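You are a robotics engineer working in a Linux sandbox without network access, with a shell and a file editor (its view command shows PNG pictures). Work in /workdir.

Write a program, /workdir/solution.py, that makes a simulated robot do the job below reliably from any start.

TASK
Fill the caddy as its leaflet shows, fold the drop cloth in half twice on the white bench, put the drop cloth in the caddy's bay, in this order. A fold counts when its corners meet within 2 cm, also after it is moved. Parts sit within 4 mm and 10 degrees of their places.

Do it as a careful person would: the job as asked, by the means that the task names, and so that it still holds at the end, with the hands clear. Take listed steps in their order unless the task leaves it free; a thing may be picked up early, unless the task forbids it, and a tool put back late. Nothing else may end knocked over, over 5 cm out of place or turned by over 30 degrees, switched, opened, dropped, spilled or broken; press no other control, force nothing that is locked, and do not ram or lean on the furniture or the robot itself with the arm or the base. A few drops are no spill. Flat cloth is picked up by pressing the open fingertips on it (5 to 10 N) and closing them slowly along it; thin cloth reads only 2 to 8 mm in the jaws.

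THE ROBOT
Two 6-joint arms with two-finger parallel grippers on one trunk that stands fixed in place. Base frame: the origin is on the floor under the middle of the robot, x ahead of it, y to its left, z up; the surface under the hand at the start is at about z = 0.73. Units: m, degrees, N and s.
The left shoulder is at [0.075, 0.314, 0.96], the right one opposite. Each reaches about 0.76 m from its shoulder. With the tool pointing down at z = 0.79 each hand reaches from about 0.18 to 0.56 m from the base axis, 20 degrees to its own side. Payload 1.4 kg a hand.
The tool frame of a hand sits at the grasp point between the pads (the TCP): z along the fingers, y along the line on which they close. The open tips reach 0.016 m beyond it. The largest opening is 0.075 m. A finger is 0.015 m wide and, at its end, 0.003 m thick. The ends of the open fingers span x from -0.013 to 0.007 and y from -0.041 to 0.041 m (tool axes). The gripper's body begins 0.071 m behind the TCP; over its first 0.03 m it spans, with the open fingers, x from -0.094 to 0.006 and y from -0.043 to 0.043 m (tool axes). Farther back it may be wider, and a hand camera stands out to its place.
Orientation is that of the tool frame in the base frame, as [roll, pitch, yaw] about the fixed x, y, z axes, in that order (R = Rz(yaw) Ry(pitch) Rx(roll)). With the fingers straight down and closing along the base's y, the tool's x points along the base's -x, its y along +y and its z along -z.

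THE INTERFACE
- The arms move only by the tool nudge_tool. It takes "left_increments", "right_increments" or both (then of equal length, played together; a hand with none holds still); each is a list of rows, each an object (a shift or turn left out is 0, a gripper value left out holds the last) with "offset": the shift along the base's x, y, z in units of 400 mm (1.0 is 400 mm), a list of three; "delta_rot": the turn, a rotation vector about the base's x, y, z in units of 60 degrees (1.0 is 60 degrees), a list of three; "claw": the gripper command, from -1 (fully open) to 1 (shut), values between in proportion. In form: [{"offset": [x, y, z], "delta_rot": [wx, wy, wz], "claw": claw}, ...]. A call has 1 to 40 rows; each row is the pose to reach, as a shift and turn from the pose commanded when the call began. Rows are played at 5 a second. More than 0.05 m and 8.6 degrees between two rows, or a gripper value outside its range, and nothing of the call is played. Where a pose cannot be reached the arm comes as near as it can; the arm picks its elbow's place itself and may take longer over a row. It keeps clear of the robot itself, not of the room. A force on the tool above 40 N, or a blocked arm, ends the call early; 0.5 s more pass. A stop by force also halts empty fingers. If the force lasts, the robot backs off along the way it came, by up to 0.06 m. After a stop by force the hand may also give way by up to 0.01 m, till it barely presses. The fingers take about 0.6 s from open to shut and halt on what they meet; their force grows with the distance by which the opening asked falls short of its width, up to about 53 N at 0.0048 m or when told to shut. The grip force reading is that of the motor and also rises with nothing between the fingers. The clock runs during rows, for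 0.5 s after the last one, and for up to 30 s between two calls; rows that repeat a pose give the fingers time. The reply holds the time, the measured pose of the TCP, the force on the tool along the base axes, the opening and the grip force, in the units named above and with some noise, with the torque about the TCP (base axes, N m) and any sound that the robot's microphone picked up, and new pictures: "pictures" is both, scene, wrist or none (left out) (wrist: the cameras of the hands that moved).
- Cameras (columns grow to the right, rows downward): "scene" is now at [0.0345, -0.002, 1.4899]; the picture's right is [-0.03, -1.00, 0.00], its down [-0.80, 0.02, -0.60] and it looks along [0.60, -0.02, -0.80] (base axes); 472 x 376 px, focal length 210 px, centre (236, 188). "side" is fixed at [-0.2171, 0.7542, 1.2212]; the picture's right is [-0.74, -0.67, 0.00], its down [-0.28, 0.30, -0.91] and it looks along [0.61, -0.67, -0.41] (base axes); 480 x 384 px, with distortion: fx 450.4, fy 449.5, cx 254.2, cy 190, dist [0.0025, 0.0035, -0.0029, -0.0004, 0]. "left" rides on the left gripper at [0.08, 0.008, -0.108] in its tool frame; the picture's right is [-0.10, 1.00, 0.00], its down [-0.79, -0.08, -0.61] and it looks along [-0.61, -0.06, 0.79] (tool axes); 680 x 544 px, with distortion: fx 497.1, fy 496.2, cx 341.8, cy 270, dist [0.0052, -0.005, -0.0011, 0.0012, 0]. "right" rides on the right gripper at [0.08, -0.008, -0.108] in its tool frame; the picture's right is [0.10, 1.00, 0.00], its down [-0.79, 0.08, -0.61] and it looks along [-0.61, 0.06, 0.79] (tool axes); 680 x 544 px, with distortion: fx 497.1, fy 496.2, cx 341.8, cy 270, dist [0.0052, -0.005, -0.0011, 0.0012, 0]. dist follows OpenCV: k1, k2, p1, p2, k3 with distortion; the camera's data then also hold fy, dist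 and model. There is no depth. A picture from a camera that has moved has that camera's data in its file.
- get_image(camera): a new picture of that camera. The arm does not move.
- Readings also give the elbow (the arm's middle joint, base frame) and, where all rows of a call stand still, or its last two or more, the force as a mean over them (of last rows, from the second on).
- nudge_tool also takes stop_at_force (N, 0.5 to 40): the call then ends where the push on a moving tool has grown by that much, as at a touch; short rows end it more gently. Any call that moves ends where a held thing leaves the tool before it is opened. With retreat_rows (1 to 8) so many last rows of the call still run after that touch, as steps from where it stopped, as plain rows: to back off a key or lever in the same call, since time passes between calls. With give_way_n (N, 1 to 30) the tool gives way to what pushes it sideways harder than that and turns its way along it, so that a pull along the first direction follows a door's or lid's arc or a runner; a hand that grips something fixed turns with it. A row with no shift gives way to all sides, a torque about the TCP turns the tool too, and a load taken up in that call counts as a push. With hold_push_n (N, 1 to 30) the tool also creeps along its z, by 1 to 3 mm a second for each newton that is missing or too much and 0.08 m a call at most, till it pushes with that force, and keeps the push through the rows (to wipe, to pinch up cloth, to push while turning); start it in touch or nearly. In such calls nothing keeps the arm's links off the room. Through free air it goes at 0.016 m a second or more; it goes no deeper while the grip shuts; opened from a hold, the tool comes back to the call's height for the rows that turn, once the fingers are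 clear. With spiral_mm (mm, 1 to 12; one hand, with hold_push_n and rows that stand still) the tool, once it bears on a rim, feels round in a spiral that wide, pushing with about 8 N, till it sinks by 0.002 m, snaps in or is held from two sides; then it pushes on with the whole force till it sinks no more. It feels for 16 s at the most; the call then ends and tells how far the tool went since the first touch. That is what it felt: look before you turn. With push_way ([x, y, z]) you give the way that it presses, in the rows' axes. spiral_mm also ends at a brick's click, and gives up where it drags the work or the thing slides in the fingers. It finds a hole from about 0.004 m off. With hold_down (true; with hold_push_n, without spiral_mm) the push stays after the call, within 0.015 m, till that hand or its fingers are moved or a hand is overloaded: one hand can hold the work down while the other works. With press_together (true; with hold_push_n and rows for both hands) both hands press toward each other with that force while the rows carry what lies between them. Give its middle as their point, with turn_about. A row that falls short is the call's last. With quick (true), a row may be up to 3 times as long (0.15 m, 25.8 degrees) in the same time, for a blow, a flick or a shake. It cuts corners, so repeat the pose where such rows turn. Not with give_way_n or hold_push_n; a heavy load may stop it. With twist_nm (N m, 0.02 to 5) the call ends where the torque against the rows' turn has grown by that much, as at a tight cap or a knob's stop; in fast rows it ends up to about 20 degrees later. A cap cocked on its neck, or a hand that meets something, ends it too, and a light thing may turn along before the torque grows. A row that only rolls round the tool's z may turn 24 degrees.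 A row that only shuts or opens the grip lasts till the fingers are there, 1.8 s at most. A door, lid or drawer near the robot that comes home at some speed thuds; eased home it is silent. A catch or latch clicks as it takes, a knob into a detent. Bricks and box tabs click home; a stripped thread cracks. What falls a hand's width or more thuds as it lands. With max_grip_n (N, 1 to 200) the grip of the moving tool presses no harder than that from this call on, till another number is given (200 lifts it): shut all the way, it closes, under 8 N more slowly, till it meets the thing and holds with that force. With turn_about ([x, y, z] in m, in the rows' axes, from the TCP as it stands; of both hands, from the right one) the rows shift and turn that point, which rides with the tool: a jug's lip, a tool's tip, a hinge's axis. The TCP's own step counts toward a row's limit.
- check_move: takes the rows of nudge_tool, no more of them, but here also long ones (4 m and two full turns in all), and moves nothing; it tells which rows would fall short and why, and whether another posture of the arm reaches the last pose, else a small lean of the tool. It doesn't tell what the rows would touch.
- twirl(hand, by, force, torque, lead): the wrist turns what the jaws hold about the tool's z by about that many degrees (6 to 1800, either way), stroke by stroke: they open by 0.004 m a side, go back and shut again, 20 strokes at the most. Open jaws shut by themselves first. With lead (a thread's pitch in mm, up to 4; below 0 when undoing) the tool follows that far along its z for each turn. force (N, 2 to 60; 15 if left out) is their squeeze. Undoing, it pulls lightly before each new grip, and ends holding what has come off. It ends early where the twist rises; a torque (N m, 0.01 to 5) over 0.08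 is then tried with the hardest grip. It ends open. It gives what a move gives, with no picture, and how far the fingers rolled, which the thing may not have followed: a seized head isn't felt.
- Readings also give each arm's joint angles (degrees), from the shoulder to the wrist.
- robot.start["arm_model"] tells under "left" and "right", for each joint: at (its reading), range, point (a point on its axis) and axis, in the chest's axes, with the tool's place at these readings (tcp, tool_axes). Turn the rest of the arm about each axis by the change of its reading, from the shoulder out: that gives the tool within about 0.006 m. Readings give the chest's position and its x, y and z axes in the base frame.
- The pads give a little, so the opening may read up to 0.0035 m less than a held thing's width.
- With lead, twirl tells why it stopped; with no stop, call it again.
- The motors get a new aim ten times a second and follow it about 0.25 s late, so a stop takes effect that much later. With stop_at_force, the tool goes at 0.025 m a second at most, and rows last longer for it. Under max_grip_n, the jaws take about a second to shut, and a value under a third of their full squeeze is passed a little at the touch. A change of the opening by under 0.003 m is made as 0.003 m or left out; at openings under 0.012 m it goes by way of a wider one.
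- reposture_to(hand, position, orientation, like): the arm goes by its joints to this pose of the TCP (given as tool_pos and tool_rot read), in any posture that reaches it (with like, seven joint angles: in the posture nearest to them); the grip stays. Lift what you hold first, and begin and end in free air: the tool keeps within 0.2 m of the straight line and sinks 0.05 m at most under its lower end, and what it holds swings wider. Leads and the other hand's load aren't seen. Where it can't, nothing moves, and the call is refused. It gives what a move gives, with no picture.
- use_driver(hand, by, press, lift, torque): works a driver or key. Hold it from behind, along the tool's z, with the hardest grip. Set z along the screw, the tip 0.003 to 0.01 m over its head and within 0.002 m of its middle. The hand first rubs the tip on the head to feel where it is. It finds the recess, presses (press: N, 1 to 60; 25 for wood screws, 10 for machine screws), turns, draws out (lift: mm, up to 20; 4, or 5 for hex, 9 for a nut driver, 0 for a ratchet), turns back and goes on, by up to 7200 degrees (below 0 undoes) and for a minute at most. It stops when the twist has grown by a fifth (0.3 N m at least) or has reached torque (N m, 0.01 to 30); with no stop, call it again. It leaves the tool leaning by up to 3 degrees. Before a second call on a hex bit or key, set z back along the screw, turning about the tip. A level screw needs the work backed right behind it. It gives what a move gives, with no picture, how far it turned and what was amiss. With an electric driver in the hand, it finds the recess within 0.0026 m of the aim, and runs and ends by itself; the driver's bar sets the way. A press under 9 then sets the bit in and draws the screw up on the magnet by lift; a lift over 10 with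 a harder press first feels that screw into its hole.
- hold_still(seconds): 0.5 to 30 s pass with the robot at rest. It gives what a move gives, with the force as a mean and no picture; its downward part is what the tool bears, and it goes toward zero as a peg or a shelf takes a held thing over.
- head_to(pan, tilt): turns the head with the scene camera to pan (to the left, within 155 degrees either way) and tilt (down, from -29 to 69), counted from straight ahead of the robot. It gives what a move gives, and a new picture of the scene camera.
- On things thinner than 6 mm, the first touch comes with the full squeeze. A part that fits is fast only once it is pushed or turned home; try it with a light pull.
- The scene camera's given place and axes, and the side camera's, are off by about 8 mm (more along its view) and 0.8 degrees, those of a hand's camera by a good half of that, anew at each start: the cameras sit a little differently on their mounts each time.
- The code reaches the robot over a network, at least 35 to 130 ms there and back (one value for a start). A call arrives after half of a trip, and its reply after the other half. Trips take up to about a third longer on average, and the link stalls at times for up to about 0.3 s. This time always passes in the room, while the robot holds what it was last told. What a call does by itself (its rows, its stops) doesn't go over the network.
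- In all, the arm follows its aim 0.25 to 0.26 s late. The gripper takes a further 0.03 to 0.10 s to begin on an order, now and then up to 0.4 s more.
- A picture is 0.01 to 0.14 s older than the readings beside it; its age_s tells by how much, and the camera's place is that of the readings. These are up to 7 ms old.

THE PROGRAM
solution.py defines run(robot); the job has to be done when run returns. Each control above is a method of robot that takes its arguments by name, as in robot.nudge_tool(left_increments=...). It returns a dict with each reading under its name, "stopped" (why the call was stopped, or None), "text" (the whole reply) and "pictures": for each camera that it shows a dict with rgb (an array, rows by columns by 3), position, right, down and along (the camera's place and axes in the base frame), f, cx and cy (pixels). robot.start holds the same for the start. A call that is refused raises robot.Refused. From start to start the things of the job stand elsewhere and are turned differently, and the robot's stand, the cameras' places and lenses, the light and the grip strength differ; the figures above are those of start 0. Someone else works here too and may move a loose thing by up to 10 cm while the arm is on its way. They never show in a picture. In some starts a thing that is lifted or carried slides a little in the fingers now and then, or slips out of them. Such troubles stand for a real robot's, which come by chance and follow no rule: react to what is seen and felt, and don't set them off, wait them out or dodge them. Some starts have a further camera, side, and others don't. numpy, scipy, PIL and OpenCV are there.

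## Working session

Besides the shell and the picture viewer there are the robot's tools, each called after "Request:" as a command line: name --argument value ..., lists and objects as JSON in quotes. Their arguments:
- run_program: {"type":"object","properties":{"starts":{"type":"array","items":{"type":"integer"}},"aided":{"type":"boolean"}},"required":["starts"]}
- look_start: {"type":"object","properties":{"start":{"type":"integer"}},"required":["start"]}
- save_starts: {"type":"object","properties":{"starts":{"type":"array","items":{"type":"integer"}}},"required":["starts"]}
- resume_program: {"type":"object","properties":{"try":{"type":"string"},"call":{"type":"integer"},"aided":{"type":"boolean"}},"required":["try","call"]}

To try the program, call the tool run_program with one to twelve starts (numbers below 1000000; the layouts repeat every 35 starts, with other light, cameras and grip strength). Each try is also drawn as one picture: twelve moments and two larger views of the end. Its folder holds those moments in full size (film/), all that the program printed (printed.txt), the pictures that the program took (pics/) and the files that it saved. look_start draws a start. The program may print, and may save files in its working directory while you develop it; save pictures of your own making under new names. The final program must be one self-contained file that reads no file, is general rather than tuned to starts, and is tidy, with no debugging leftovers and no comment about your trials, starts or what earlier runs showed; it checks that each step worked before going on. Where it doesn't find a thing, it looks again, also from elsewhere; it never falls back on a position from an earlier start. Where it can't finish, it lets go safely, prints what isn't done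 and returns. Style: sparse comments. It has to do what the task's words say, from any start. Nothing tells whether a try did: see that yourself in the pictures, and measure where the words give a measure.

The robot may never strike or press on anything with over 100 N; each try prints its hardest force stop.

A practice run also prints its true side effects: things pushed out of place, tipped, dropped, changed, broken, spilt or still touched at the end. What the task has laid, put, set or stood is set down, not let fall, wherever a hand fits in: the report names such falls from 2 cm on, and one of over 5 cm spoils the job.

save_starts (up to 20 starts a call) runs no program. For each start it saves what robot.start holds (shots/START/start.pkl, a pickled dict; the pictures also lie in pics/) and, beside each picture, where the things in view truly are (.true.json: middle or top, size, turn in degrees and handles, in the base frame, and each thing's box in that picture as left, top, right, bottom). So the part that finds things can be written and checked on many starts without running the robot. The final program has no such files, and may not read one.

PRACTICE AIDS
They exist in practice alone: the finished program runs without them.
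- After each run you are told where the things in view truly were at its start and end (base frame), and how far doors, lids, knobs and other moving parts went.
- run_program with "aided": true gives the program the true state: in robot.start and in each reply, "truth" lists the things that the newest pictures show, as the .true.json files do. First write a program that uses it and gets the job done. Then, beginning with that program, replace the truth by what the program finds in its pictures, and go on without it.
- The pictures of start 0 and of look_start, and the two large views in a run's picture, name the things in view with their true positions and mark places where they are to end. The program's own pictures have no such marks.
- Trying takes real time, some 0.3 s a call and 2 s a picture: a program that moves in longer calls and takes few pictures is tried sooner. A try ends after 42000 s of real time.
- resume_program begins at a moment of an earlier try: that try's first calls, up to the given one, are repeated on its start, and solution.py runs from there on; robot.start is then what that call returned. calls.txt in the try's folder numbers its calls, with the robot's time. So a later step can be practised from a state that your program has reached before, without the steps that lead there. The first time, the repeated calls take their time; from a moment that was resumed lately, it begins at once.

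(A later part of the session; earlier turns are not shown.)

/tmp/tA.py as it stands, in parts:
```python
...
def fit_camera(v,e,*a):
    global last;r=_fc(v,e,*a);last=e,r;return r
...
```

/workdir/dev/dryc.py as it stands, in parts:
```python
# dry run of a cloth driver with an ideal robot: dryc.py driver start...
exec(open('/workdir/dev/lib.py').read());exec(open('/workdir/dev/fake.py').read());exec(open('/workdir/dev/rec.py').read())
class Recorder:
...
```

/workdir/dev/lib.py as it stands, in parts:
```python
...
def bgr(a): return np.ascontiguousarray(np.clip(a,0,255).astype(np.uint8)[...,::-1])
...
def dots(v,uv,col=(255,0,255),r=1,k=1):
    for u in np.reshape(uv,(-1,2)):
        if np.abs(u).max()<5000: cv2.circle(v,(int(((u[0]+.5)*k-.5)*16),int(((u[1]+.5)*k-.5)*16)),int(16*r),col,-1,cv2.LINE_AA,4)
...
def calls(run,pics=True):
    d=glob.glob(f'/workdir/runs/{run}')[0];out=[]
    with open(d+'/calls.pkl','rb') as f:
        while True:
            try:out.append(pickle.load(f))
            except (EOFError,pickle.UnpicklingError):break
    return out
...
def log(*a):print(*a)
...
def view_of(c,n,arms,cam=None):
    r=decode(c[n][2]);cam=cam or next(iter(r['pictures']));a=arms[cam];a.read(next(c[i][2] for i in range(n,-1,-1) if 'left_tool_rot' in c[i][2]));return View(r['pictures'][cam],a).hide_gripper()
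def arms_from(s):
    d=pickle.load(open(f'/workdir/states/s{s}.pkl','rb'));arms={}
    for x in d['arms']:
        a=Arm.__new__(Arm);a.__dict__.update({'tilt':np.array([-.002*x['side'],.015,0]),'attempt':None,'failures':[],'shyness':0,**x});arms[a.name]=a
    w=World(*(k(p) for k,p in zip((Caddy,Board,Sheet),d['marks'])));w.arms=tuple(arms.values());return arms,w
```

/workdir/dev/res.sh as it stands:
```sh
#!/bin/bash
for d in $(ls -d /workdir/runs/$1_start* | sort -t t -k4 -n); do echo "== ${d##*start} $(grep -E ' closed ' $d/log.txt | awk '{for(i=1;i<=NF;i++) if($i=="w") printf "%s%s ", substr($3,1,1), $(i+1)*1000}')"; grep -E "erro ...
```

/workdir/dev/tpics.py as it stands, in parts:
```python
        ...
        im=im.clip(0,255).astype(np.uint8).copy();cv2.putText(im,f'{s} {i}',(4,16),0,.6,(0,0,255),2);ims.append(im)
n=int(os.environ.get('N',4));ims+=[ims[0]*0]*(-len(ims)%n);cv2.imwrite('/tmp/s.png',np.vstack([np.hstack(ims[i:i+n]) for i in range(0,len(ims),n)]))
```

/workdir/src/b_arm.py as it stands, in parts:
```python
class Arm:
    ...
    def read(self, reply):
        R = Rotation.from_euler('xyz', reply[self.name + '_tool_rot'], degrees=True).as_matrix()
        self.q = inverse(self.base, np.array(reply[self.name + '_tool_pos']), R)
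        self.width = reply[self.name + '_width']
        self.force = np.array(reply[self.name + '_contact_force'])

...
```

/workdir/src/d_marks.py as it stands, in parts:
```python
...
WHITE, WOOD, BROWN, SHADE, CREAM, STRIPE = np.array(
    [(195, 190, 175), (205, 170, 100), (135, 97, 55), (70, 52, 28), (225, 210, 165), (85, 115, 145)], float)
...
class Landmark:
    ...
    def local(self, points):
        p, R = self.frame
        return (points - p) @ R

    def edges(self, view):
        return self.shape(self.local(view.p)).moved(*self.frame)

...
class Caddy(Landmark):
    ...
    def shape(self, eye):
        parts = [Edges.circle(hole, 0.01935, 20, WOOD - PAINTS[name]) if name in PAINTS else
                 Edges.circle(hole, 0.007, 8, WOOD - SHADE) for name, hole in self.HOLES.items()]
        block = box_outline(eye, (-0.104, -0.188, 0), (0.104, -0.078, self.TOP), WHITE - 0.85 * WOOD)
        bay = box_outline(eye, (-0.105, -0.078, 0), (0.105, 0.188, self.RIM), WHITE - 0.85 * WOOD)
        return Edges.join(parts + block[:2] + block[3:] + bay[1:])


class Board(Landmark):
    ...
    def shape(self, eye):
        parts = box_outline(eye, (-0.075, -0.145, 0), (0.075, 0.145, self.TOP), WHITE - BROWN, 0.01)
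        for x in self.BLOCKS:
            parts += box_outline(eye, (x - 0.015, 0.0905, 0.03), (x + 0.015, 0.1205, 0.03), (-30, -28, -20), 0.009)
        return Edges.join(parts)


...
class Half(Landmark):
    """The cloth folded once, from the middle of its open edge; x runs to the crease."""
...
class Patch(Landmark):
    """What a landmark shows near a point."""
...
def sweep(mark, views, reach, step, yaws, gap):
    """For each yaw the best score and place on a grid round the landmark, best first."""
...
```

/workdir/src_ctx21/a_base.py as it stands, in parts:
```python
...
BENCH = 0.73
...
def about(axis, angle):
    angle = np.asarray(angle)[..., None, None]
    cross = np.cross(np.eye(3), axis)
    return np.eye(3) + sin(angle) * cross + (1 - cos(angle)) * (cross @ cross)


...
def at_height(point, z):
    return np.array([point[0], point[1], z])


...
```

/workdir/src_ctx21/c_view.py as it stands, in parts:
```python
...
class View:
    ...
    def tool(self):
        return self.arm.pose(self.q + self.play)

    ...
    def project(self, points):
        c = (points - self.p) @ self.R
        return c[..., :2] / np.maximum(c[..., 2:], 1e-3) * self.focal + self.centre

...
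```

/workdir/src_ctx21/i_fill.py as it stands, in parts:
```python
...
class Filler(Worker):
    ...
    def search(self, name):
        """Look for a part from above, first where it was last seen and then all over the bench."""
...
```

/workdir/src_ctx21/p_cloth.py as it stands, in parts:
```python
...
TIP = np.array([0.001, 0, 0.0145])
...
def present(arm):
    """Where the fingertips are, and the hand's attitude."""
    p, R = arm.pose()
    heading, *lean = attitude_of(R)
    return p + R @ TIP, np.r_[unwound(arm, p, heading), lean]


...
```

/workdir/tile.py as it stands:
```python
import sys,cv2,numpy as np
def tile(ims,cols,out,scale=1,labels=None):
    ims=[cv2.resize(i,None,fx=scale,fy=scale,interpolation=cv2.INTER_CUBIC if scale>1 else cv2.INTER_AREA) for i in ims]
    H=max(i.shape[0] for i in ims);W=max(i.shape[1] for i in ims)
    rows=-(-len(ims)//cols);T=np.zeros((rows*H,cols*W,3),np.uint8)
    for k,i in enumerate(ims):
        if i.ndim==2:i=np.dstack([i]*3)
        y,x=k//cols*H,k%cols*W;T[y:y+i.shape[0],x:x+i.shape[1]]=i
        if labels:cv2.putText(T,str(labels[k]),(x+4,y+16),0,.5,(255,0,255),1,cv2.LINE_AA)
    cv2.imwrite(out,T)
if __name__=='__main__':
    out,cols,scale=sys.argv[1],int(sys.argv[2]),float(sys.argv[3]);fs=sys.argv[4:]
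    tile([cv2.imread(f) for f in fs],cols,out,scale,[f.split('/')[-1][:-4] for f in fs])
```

```bash
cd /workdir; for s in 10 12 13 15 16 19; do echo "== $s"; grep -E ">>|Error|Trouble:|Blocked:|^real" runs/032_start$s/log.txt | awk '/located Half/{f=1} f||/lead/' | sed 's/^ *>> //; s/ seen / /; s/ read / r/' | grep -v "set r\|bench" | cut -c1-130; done
cat > /tmp/tB.py <<'E'
exec(open('/workdir/dev/lib.py').read())
import re
ims=[]
for s,n in((2,48),(2,62),(7,67),(1,92),(8,54),(8,63)):
    C=calls(f'032_start{s}');arms,w=arms_from(s);L=open(f'/workdir/runs/032_start{s}/log.txt').read()
    half=Half(np.array(re.search(r'located Half \[(.*?)\]',L).group(1).split(),float))
    v=view_of(C,n,arms,'left');im=bgr(v.image);dots(im,v.project(half.edges(v).points),r=1.2);cv2.putText(im,f'{s} {n}',(4,16),0,.6,(0,0,255),2);ims.append(cv2.resize(im[60:440],None,fx=.8,fy=.8))
cv2.imwrite('/tmp/s.png',np.vstack([np.hstack(ims[i:i+2]) for i in (0,2,4)]))
E
OMP_NUM_THREADS=1 python /tmp/tB.py
```

```text
== 10
{'b': 0.038, 'lead': 0.012}
41 t90 located Half [ 0.3365  0.1228 -0.8726] share 0.83 [[25.8,-25.2],[3.7,-0.1],[6.0,-2.1],[22.3,-26.2]] 
49 t107 set l [4.6,-11.8,2.5] r[1.1,-0.6,1.6] F 11 w 38.0
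56 t115 set l [1.3,4.8,2.7] r[-5.1,11.2,1.3] F 12 w 38.0
63 t122 set l [0.7,7.3,2.6] r[-5.7,6.0,1.6] F 10 w 38.0
69 t129 set l [7.8,6.5,2.4] r[-4.1,1.8,1.5] F 10 w 38.0
76 t137 set l [-5.7,-2.7,2.5] r[-11.7,-2.8,1.3] F 12 w 38.0
81 t142 set l [-0.8,-1.5,2.5] r[-6.5,-1.4,1.5] F 10 w 38.0
84 t146 led w [38.0,30.4] moved [[1,2],[6,1],[5,1],[2,1]]
90 t150 set l [-4.0,-11.0,2.5] r[-7.1,-2.6,1.6] F 12 w 38.0
93 t161 pinched w [4.2,1.9] moved [[-14,-6],[-5,23],[-5,20],[-12,-2]]
96 t166 carried 3 w [4.2,1.9] 18 [[8,3,-2],[-6,-4,7],[-6,-4,-3],[4,5,-3]] z 14
100 t177 carried 12 w [4.2,1.9] 14 [[4,4,-3],[-5,6,3],[-1,-6,1],[3,-5,-1]] z 1
110 t194 again  w [6.5,23.9] 13 [[4,4,-3],[-5,5,3],[-2,-5,1],[3,-5,-1]] z 1
113 t199 located Quarter [ 0.3379 -0.0247 -0.3485] share 0.81 [[11.1,1.5],[2.3,-0.6],[9.5,-8.7],[13.2,-7.3]] 13
real 1561 sim 199
== 12
{'b': 0.041, 'lead': 0.012}
47 t81 located Half [ 0.3596  0.079  -0.9722] share 0.87 [[2.0,2.6],[3.7,-0.9],[7.0,-3.2],[5.9,1.2]] 
55 t98 set l [13.0,1.7,2.5] r[0.9,-0.5,1.6] F 9 w 40.6
62 t106 set l [-1.8,-8.5,2.5] r[-9.9,-2.6,1.3] F 10 w 40.6
69 t114 set l [1.7,9.5,2.3] r[-10.6,7.0,1.3] F 12 w 40.6
74 t119 set l [0.6,3.4,2.3] r[-10.9,0.4,1.6] F 11 w 40.6
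80 t126 set l [-0.5,3.1,2.4] r[-11.5,-0.6,1.4] F 11 w 40.6
87 t133 set l [-0.6,-0.1,2.3] r[-11.9,-3.0,1.3] F 12 w 40.6
90 t137 led w [40.8,30.8] moved [[4,1],[7,1],[6,2],[3,1]]
95 t140 set l [-5.5,-12.6,2.4] r[-11.2,-3.5,0.8] F 12 w 40.6
100 t149 pinched w [1.6,1.8] moved [[3,-9],[-1,15],[5,7],[9,-1]]
103 t154 carried 3 w [1.6,1.8] 209 [[-8,41,-9],[-54,40,30],[-51,-105,-9],[113,24,-11]] z 1
107 t166 carried 12 w [1.0,1.8] 196 [[-49,33,0],[-78,3,0],[66,-116,2],[60,80,0]] z 1
117 t177 again  w [15.6,23.8] 195 [[-48,34,0],[-78,3,0],[67,-116,2],[59,79,0]] z 1
120 t182 located Quarter [ 0.3412 -0.0296 -0.1851] share 0.67 [[27.8,31.4],[4.0,-3.7],[168.0,-94.3],[124.3,95.8]] 195
real 1452 sim 182
== 13
{'b': 0.044, 'lead': 0.012}
34 t78 located Half [ 0.3482  0.1951 -0.9072] share 0.91 [[1.2,1.6],[3.8,-1.5],[7.4,-1.8],[7.8,0.3]] 
42 t94 set l [4.5,-0.8,2.5] r[0.9,0.2,-0.0] F 11 w 43.5
59 t113 led w [43.7,31.2] moved [[6,1],[4,1],[4,0],[4,1]]
64 t117 set l [0.0,7.4,2.6] r[-0.8,-0.6,-0.0] F 10 w 43.7
67 t126 pinched w [4.0,4.7] moved [[-5,-19],[-5,33],[-4,19],[-7,-19]]
70 t131 carried 3 w [4.0,4.7] 21 [[6,8,-2],[-7,-2,12],[-5,-7,-6],[5,1,-5]] z 16
74 t142 carried 12 w [4.0,5.0] 16 [[0,1,-3],[-3,8,2],[0,-8,3],[4,-2,-2]] z 1
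84 t153 again  w [31.5,24.0] 15 [[0,2,-3],[-4,8,2],[-1,-7,3],[4,-2,-2]] z 1
87 t158 located Quarter [ 0.3344  0.0542 -0.1898] share 0.79 [[6.1,0.6],[1.0,5.7],[6.8,-8.5],[10.8,-2.6]] 15
real 1309 sim 158
== 15
{'b': 0.038, 'lead': 0.022}
33 t68 located Half [ 0.3577  0.0809 -0.9576] share 0.87 [[2.1,1.3],[5.1,-2.8],[10.3,-4.0],[9.0,-1.0]] 
40 t84 set l [6.6,-12.0,2.6] r[4.1,1.8,1.6] F 12 w 38.0
47 t92 set l [-1.8,1.9,2.6] r[-5.8,13.5,1.6] F 12 w 38.0
54 t100 set l [-0.3,10.7,2.8] r[-4.0,11.9,1.6] F 13 w 38.0
61 t108 set l [0.1,3.6,2.7] r[-2.9,4.4,1.4] F 14 w 38.0
68 t116 set l [-1.1,0.2,2.7] r[-5.0,1.2,1.7] F 10 w 38.0
71 t121 led w [38.0,20.1] moved [[10,0],[11,1],[9,0],[7,1]]
77 t127 set l [-7.3,13.4,2.5] r[-3.7,1.1,1.6] F 12 w 38.0
82 t139 pinched w [3.8,3.0] moved [[-4,-15],[-9,16],[-9,16],[-4,-15]]
85 t145 carried 3 w [3.8,3.0] 31 [[14,10,0],[-12,-5,4],[-5,-6,-1],[3,1,-2]] z 15
89 t156 carried 12 w [3.8,3.0] 15 [[1,10,-3],[-4,-3,3],[0,-4,1],[2,-3,-2]] z 1
99 t178 again  w [7.6,23.9] 13 [[2,8,-3],[-4,-1,2],[0,-4,1],[2,-4,-2]] z 1
102 t183 located Quarter [ 0.3452 -0.0026 -0.2272] share 0.89 [[4.9,12.5],[2.2,2.6],[5.8,0.4],[7.7,0.8]] 13
real 1433 sim 183
== 16
{'b': 0.041, 'lead': 0.022}
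33 t72 located Half [ 0.3546  0.0582 -0.919 ] share 0.91 [[0.5,3.0],[2.1,-0.4],[5.7,-5.6],[4.1,-2.2]] 
41 t89 set l [10.0,3.0,2.6] r[2.9,1.3,0.3] F 12 w 40.9
48 t97 set l [-6.7,-3.3,2.5] r[-9.7,-3.0,0.1] F 10 w 41.0
55 t105 set l [-2.3,-1.6,2.8] r[-4.3,-1.4,0.2] F 10 w 41.0
62 t114 set l [1.0,-1.1,2.9] r[-1.2,-0.4,0.2] F 11 w 41.0
65 t118 led w [41.0,19.7] moved [[8,-1],[15,0],[13,0],[6,0]]
71 t124 set l [-6.6,-2.8,2.6] r[-3.0,0.1,0.1] F 11 w 41.0
76 t133 pinched w [2.2,2.0] moved [[-8,-18],[-10,18],[-10,18],[-7,-14]]
79 t139 carried 3 w [2.2,2.0] 170 [[-26,42,7],[-32,38,11],[-41,-89,-8],[99,8,-10]] z 1
83 t150 carried 12 w [2.2,1.8] 168 [[-51,21,-1],[-61,-8,0],[28,-86,1],[85,72,-1]] z 1
93 t162 again  w [31.5,23.8] 169 [[-52,22,0],[-61,-7,0],[29,-87,2],[85,73,0]] z 1
96 t167 located Quarter [ 0.3659 -0.0176 -0.2649] share 0.33 [[-5.5,2.7],[-7.2,-27.9],[100.5,-81.5],[112.8,87.3]] 169
97 t170 located Quarter [ 0.3521 -0.0442  0.0081] share 0.83 [[9.4,30.6],[-0.4,1.6],[88.9,-79.1],[146.2,80.2]] 169
real 1250 sim 170
== 19
{'b': 0.044, 'lead': 0.022}
39 t77 located Half [ 0.3597  0.0833 -0.9487] share 0.93 [[2.0,0.5],[4.1,-2.0],[6.6,-3.7],[4.2,0.1]] 
47 t94 set l [5.0,-11.0,2.5] r[1.2,0.4,2.5] F 10 w 44.0
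54 t103 set l [6.7,12.5,2.5] r[-4.7,12.1,1.9] F 13 w 44.0
60 t110 set l [-0.0,2.2,2.4] r[-10.4,-0.5,2.2] F 12 w 44.0
65 t116 set l [-3.6,-9.4,2.4] r[-10.6,-1.6,1.8] F 12 w 44.0
71 t123 set l [2.3,4.9,2.4] r[-8.5,3.4,2.5] F 11 w 44.0
78 t131 set l [0.2,2.9,2.4] r[-10.1,1.9,2.0] F 12 w 44.0
81 t135 led w [44.0,20.0] moved [[11,2],[11,2],[10,3],[11,1]]
88 t141 set l [-14.6,11.3,2.5] r[-12.2,-0.4,1.8] F 13 w 44.0
93 t149 pinched w [3.0,1.9] moved [[-9,-18],[-7,14],[-7,12],[-9,-18]]
96 t155 carried 3 w [3.0,1.9] 37 [[10,7,0],[-20,-14,3],[4,1,-1],[6,6,-2]] z 13
100 t166 carried 12 w [2.7,1.9] 14 [[0,10,-1],[0,-3,2],[1,-4,1],[0,-3,-1]] z 1
110 t179 again  w [3.8,23.8] 12 [[1,9,-1],[-2,-2,2],[0,-3,1],[0,-3,-1]] z 1
113 t185 located Quarter [ 0.3537 -0.0407 -0.1782] share 0.95 [[2.4,16.7],[1.3,6.4],[3.7,4.8],[3.7,4.8]] 12
real 1593 sim 185
```

View /tmp/s.png

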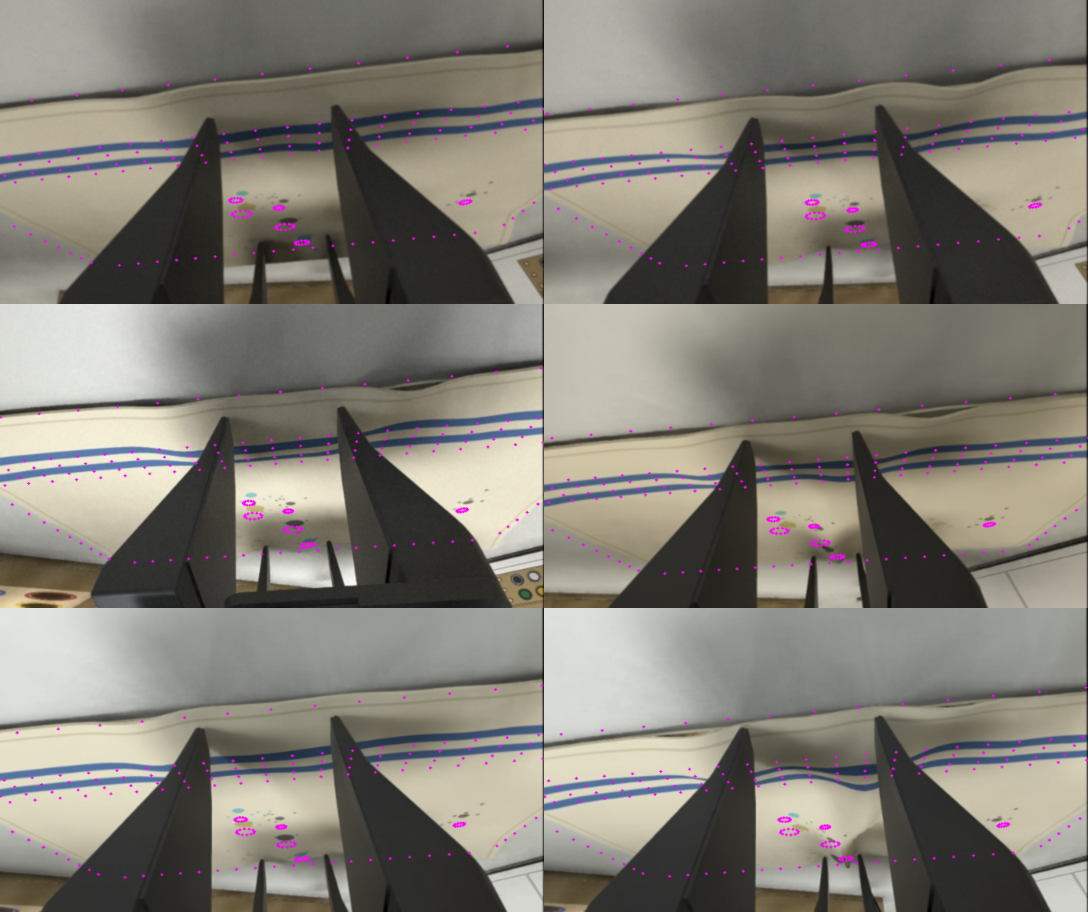

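```bash
cd /workdir && cat > /tmp/tB.py <<'E'
exec(open('/workdir/dev/lib.py').read())
import re
def tips(mark, view, height, R0=.17):
    p, R = view.tool(); tip = p + R @ TIP
    rest = at_height(tip, BENCH + height + 0.0055 * abs(R[2, 0]))
    patch = Patch(mark, view, tip); e=mark.shape(mark.local(view.p)); d=norm(e.points-mark.local(tip),axis=1)
    spot=np.abs(e.steps[:,0]+20)>1; spot&=(np.abs(e.steps-(CREAM-STRIPE)).sum(1)>1)
    patch.near=e[(d<.06)|(spot&(d<R0))]
    res=[]
    for pitch in radians(np.arange(-4,4.1,.5)):
        v=copy(view);M=about(R[:,1],pitch);v.p,v.R=rest+M@(view.p-tip),M@view.R
        sc,m=sweep(patch,[v],.014,.002,radians([-1.5,0,1.5]),3)[0];res.append((sc,pitch,v,m))
    sc,pitch,v,m=max(res,key=lambda r:r[0])
    f=fit_camera(v, m.edges(v), (4, 3, 2), 0.008, 0.002)
    eye, axes = view.arm.eye
    return m.local(v.p + v.R @ axes.T @ (TIP - eye)),np.degrees(pitch),sc,f,v,m
ims=[]
for s in map(int,sys.argv[1:]):
    C=calls(f'032_start{s}');arms,w=arms_from(s);L=open(f'/workdir/runs/032_start{s}/log.txt').read()
    half=Half(np.array(re.search(r'located Half \[(.*?)\]',L).group(1).split(),float));o=[]
    ns=[int(x) for x in re.findall(r'>> (\d+) t\d+ set l',L.split('located Half')[1])]
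    for n in ns:
        v=view_of(C,n,arms,'left');t=time.time();seen,pitch,sc,f,v2,m=tips(half,v,.002);rd=half.local(present(arms['left'])[0])
        o.append('(%.0f,%.1f|%.0f,%.1f p%.1f s%.0f)'%(*(1000*seen[:2]),*(1000*rd[:2]),pitch,sc))
    print(s,*o,'%.1fs'%(time.time()-t))
    im=bgr(v.image);dots(im,v2.project(m.edges(v2).points),r=1);cv2.putText(im,f'{s} {n}',(154,126),0,.6,(0,0,255),2);ims.append(im[110:400,150:540])
ims+=[ims[0]*0]*(-len(ims)%3);cv2.imwrite('/tmp/s.png',np.vstack([np.hstack(ims[i:i+3]) for i in range(0,len(ims),3)]))
E
OMP_NUM_THREADS=1 python /tmp/tB.py 1 3 7 10 13 15 19 2 5 8 12 16
```

```text
1 (28,-0.1|23,-0.6 p-1.5 s62) (24,7.1|16,9.3 p-0.5 s47) (14,-5.5|11,-2.2 p-1.5 s50) (22,-2.5|14,-1.8 p0.0 s50) (15,-5.9|11,-3.6 p-1.0 s48) (17,-0.0|15,1.3 p-2.0 s61) (13,-1.1|16,0.9 p-2.5 s34) 0.1s
3 (27,-6.3|20,-0.0 p-0.5 s52) (13,-4.6|14,-0.6 p-2.0 s56) (12,-4.6|12,-1.7 p-1.5 s67) (16,-4.4|15,-1.6 p-1.5 s57) (23,-8.9|18,-5.6 p0.0 s56) (15,-7.2|15,-4.1 p-1.5 s57) (12,-2.5|16,-0.4 p-3.0 s39) 0.1s
7 (24,-3.9|20,-3.7 p-1.5 s70) (24,-2.3|16,-0.2 p0.0 s64) (21,-0.0|18,0.6 p-1.0 s69) (26,0.6|19,3.3 p0.0 s64) (21,-4.5|13,-2.1 p0.5 s59) (25,-4.1|17,-1.9 p1.0 s58) (18,-4.6|20,0.9 p-1.5 s42) 0.1s
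10 (24,0.8|22,-1.5 p-2.0 s73) (18,11.2|16,10.3 p-2.0 s45) (18,7.8|15,5.1 p-2.0 s51) (25,1.1|17,0.8 p0.0 s56) (17,-6.7|9,-3.7 p-0.5 s56) (22,-5.1|14,-2.3 p-0.5 s60) (15,-2.7|14,-3.6 p-2.0 s38) 0.2s
13 (22,0.5|22,-0.8 p-2.0 s62) (20,-5.2|20,-1.6 p-2.5 s36) 0.2s
15 (29,0.4|25,0.8 p-2.0 s65) (17,13.9|15,12.5 p-1.5 s51) (19,9.6|17,10.9 p-1.5 s51) (17,3.5|18,3.4 p-2.0 s61) (18,-0.8|16,0.2 p-1.5 s64) (13,-2.2|17,0.1 p-2.5 s35) 0.1s
19 (25,-2.5|22,-0.6 p-2.0 s61) (24,7.5|16,11.0 p-0.5 s45) (13,-2.7|11,-1.6 p-1.5 s46) (7,-3.6|10,-2.6 p-2.0 s45) (13,2.2|12,2.4 p-2.0 s49) (17,-2.5|11,0.9 p-1.0 s46) (9,-11.5|9,-1.4 p-1.0 s35) 0.2s
2 (25,-1.9|24,1.1 p-2.0 s64) (19,-13.7|18,-10.7 p-1.5 s63) (14,-16.5|19,-15.1 p-2.0 s53) (21,-1.4|20,1.7 p-1.5 s66) (20,-5.5|21,-3.6 p-2.0 s65) (22,2.1|22,5.8 p-2.0 s65) (17,-8.9|20,-5.2 p-2.5 s41) 0.2s
5 (30,-4.7|22,0.2 p-0.5 s58) (17,-4.0|12,-1.9 p-0.5 s57) (14,-8.6|13,-4.2 p-1.0 s51) (7,-10.5|12,-4.4 p-2.0 s35) 0.2s
8 (31,-2.5|22,-2.0 p0.0 s61) (14,-0.3|10,-2.1 p-1.5 s66) (8,-4.0|10,-1.9 p-1.0 s34) 0.2s
12 (30,-3.0|22,-1.5 p-0.5 s67) (18,-3.9|11,-3.6 p-0.5 s53) (15,4.0|10,6.0 p-1.5 s51) (13,-2.0|10,-0.6 p-1.5 s58) (17,-2.8|10,-1.6 p-0.5 s55) (12,-5.5|9,-4.0 p-1.5 s57) (8,-10.1|10,-4.5 p-2.0 s34) 0.2s
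16 (29,-1.8|24,0.3 p-0.5 s67) (12,-4.8|11,-4.0 p-1.5 s64) (15,-3.2|17,-2.4 p-2.0 s55) (19,-2.4|20,-1.4 p-2.0 s60) (16,-7.1|18,-0.9 p-0.5 s44) 0.2s
```

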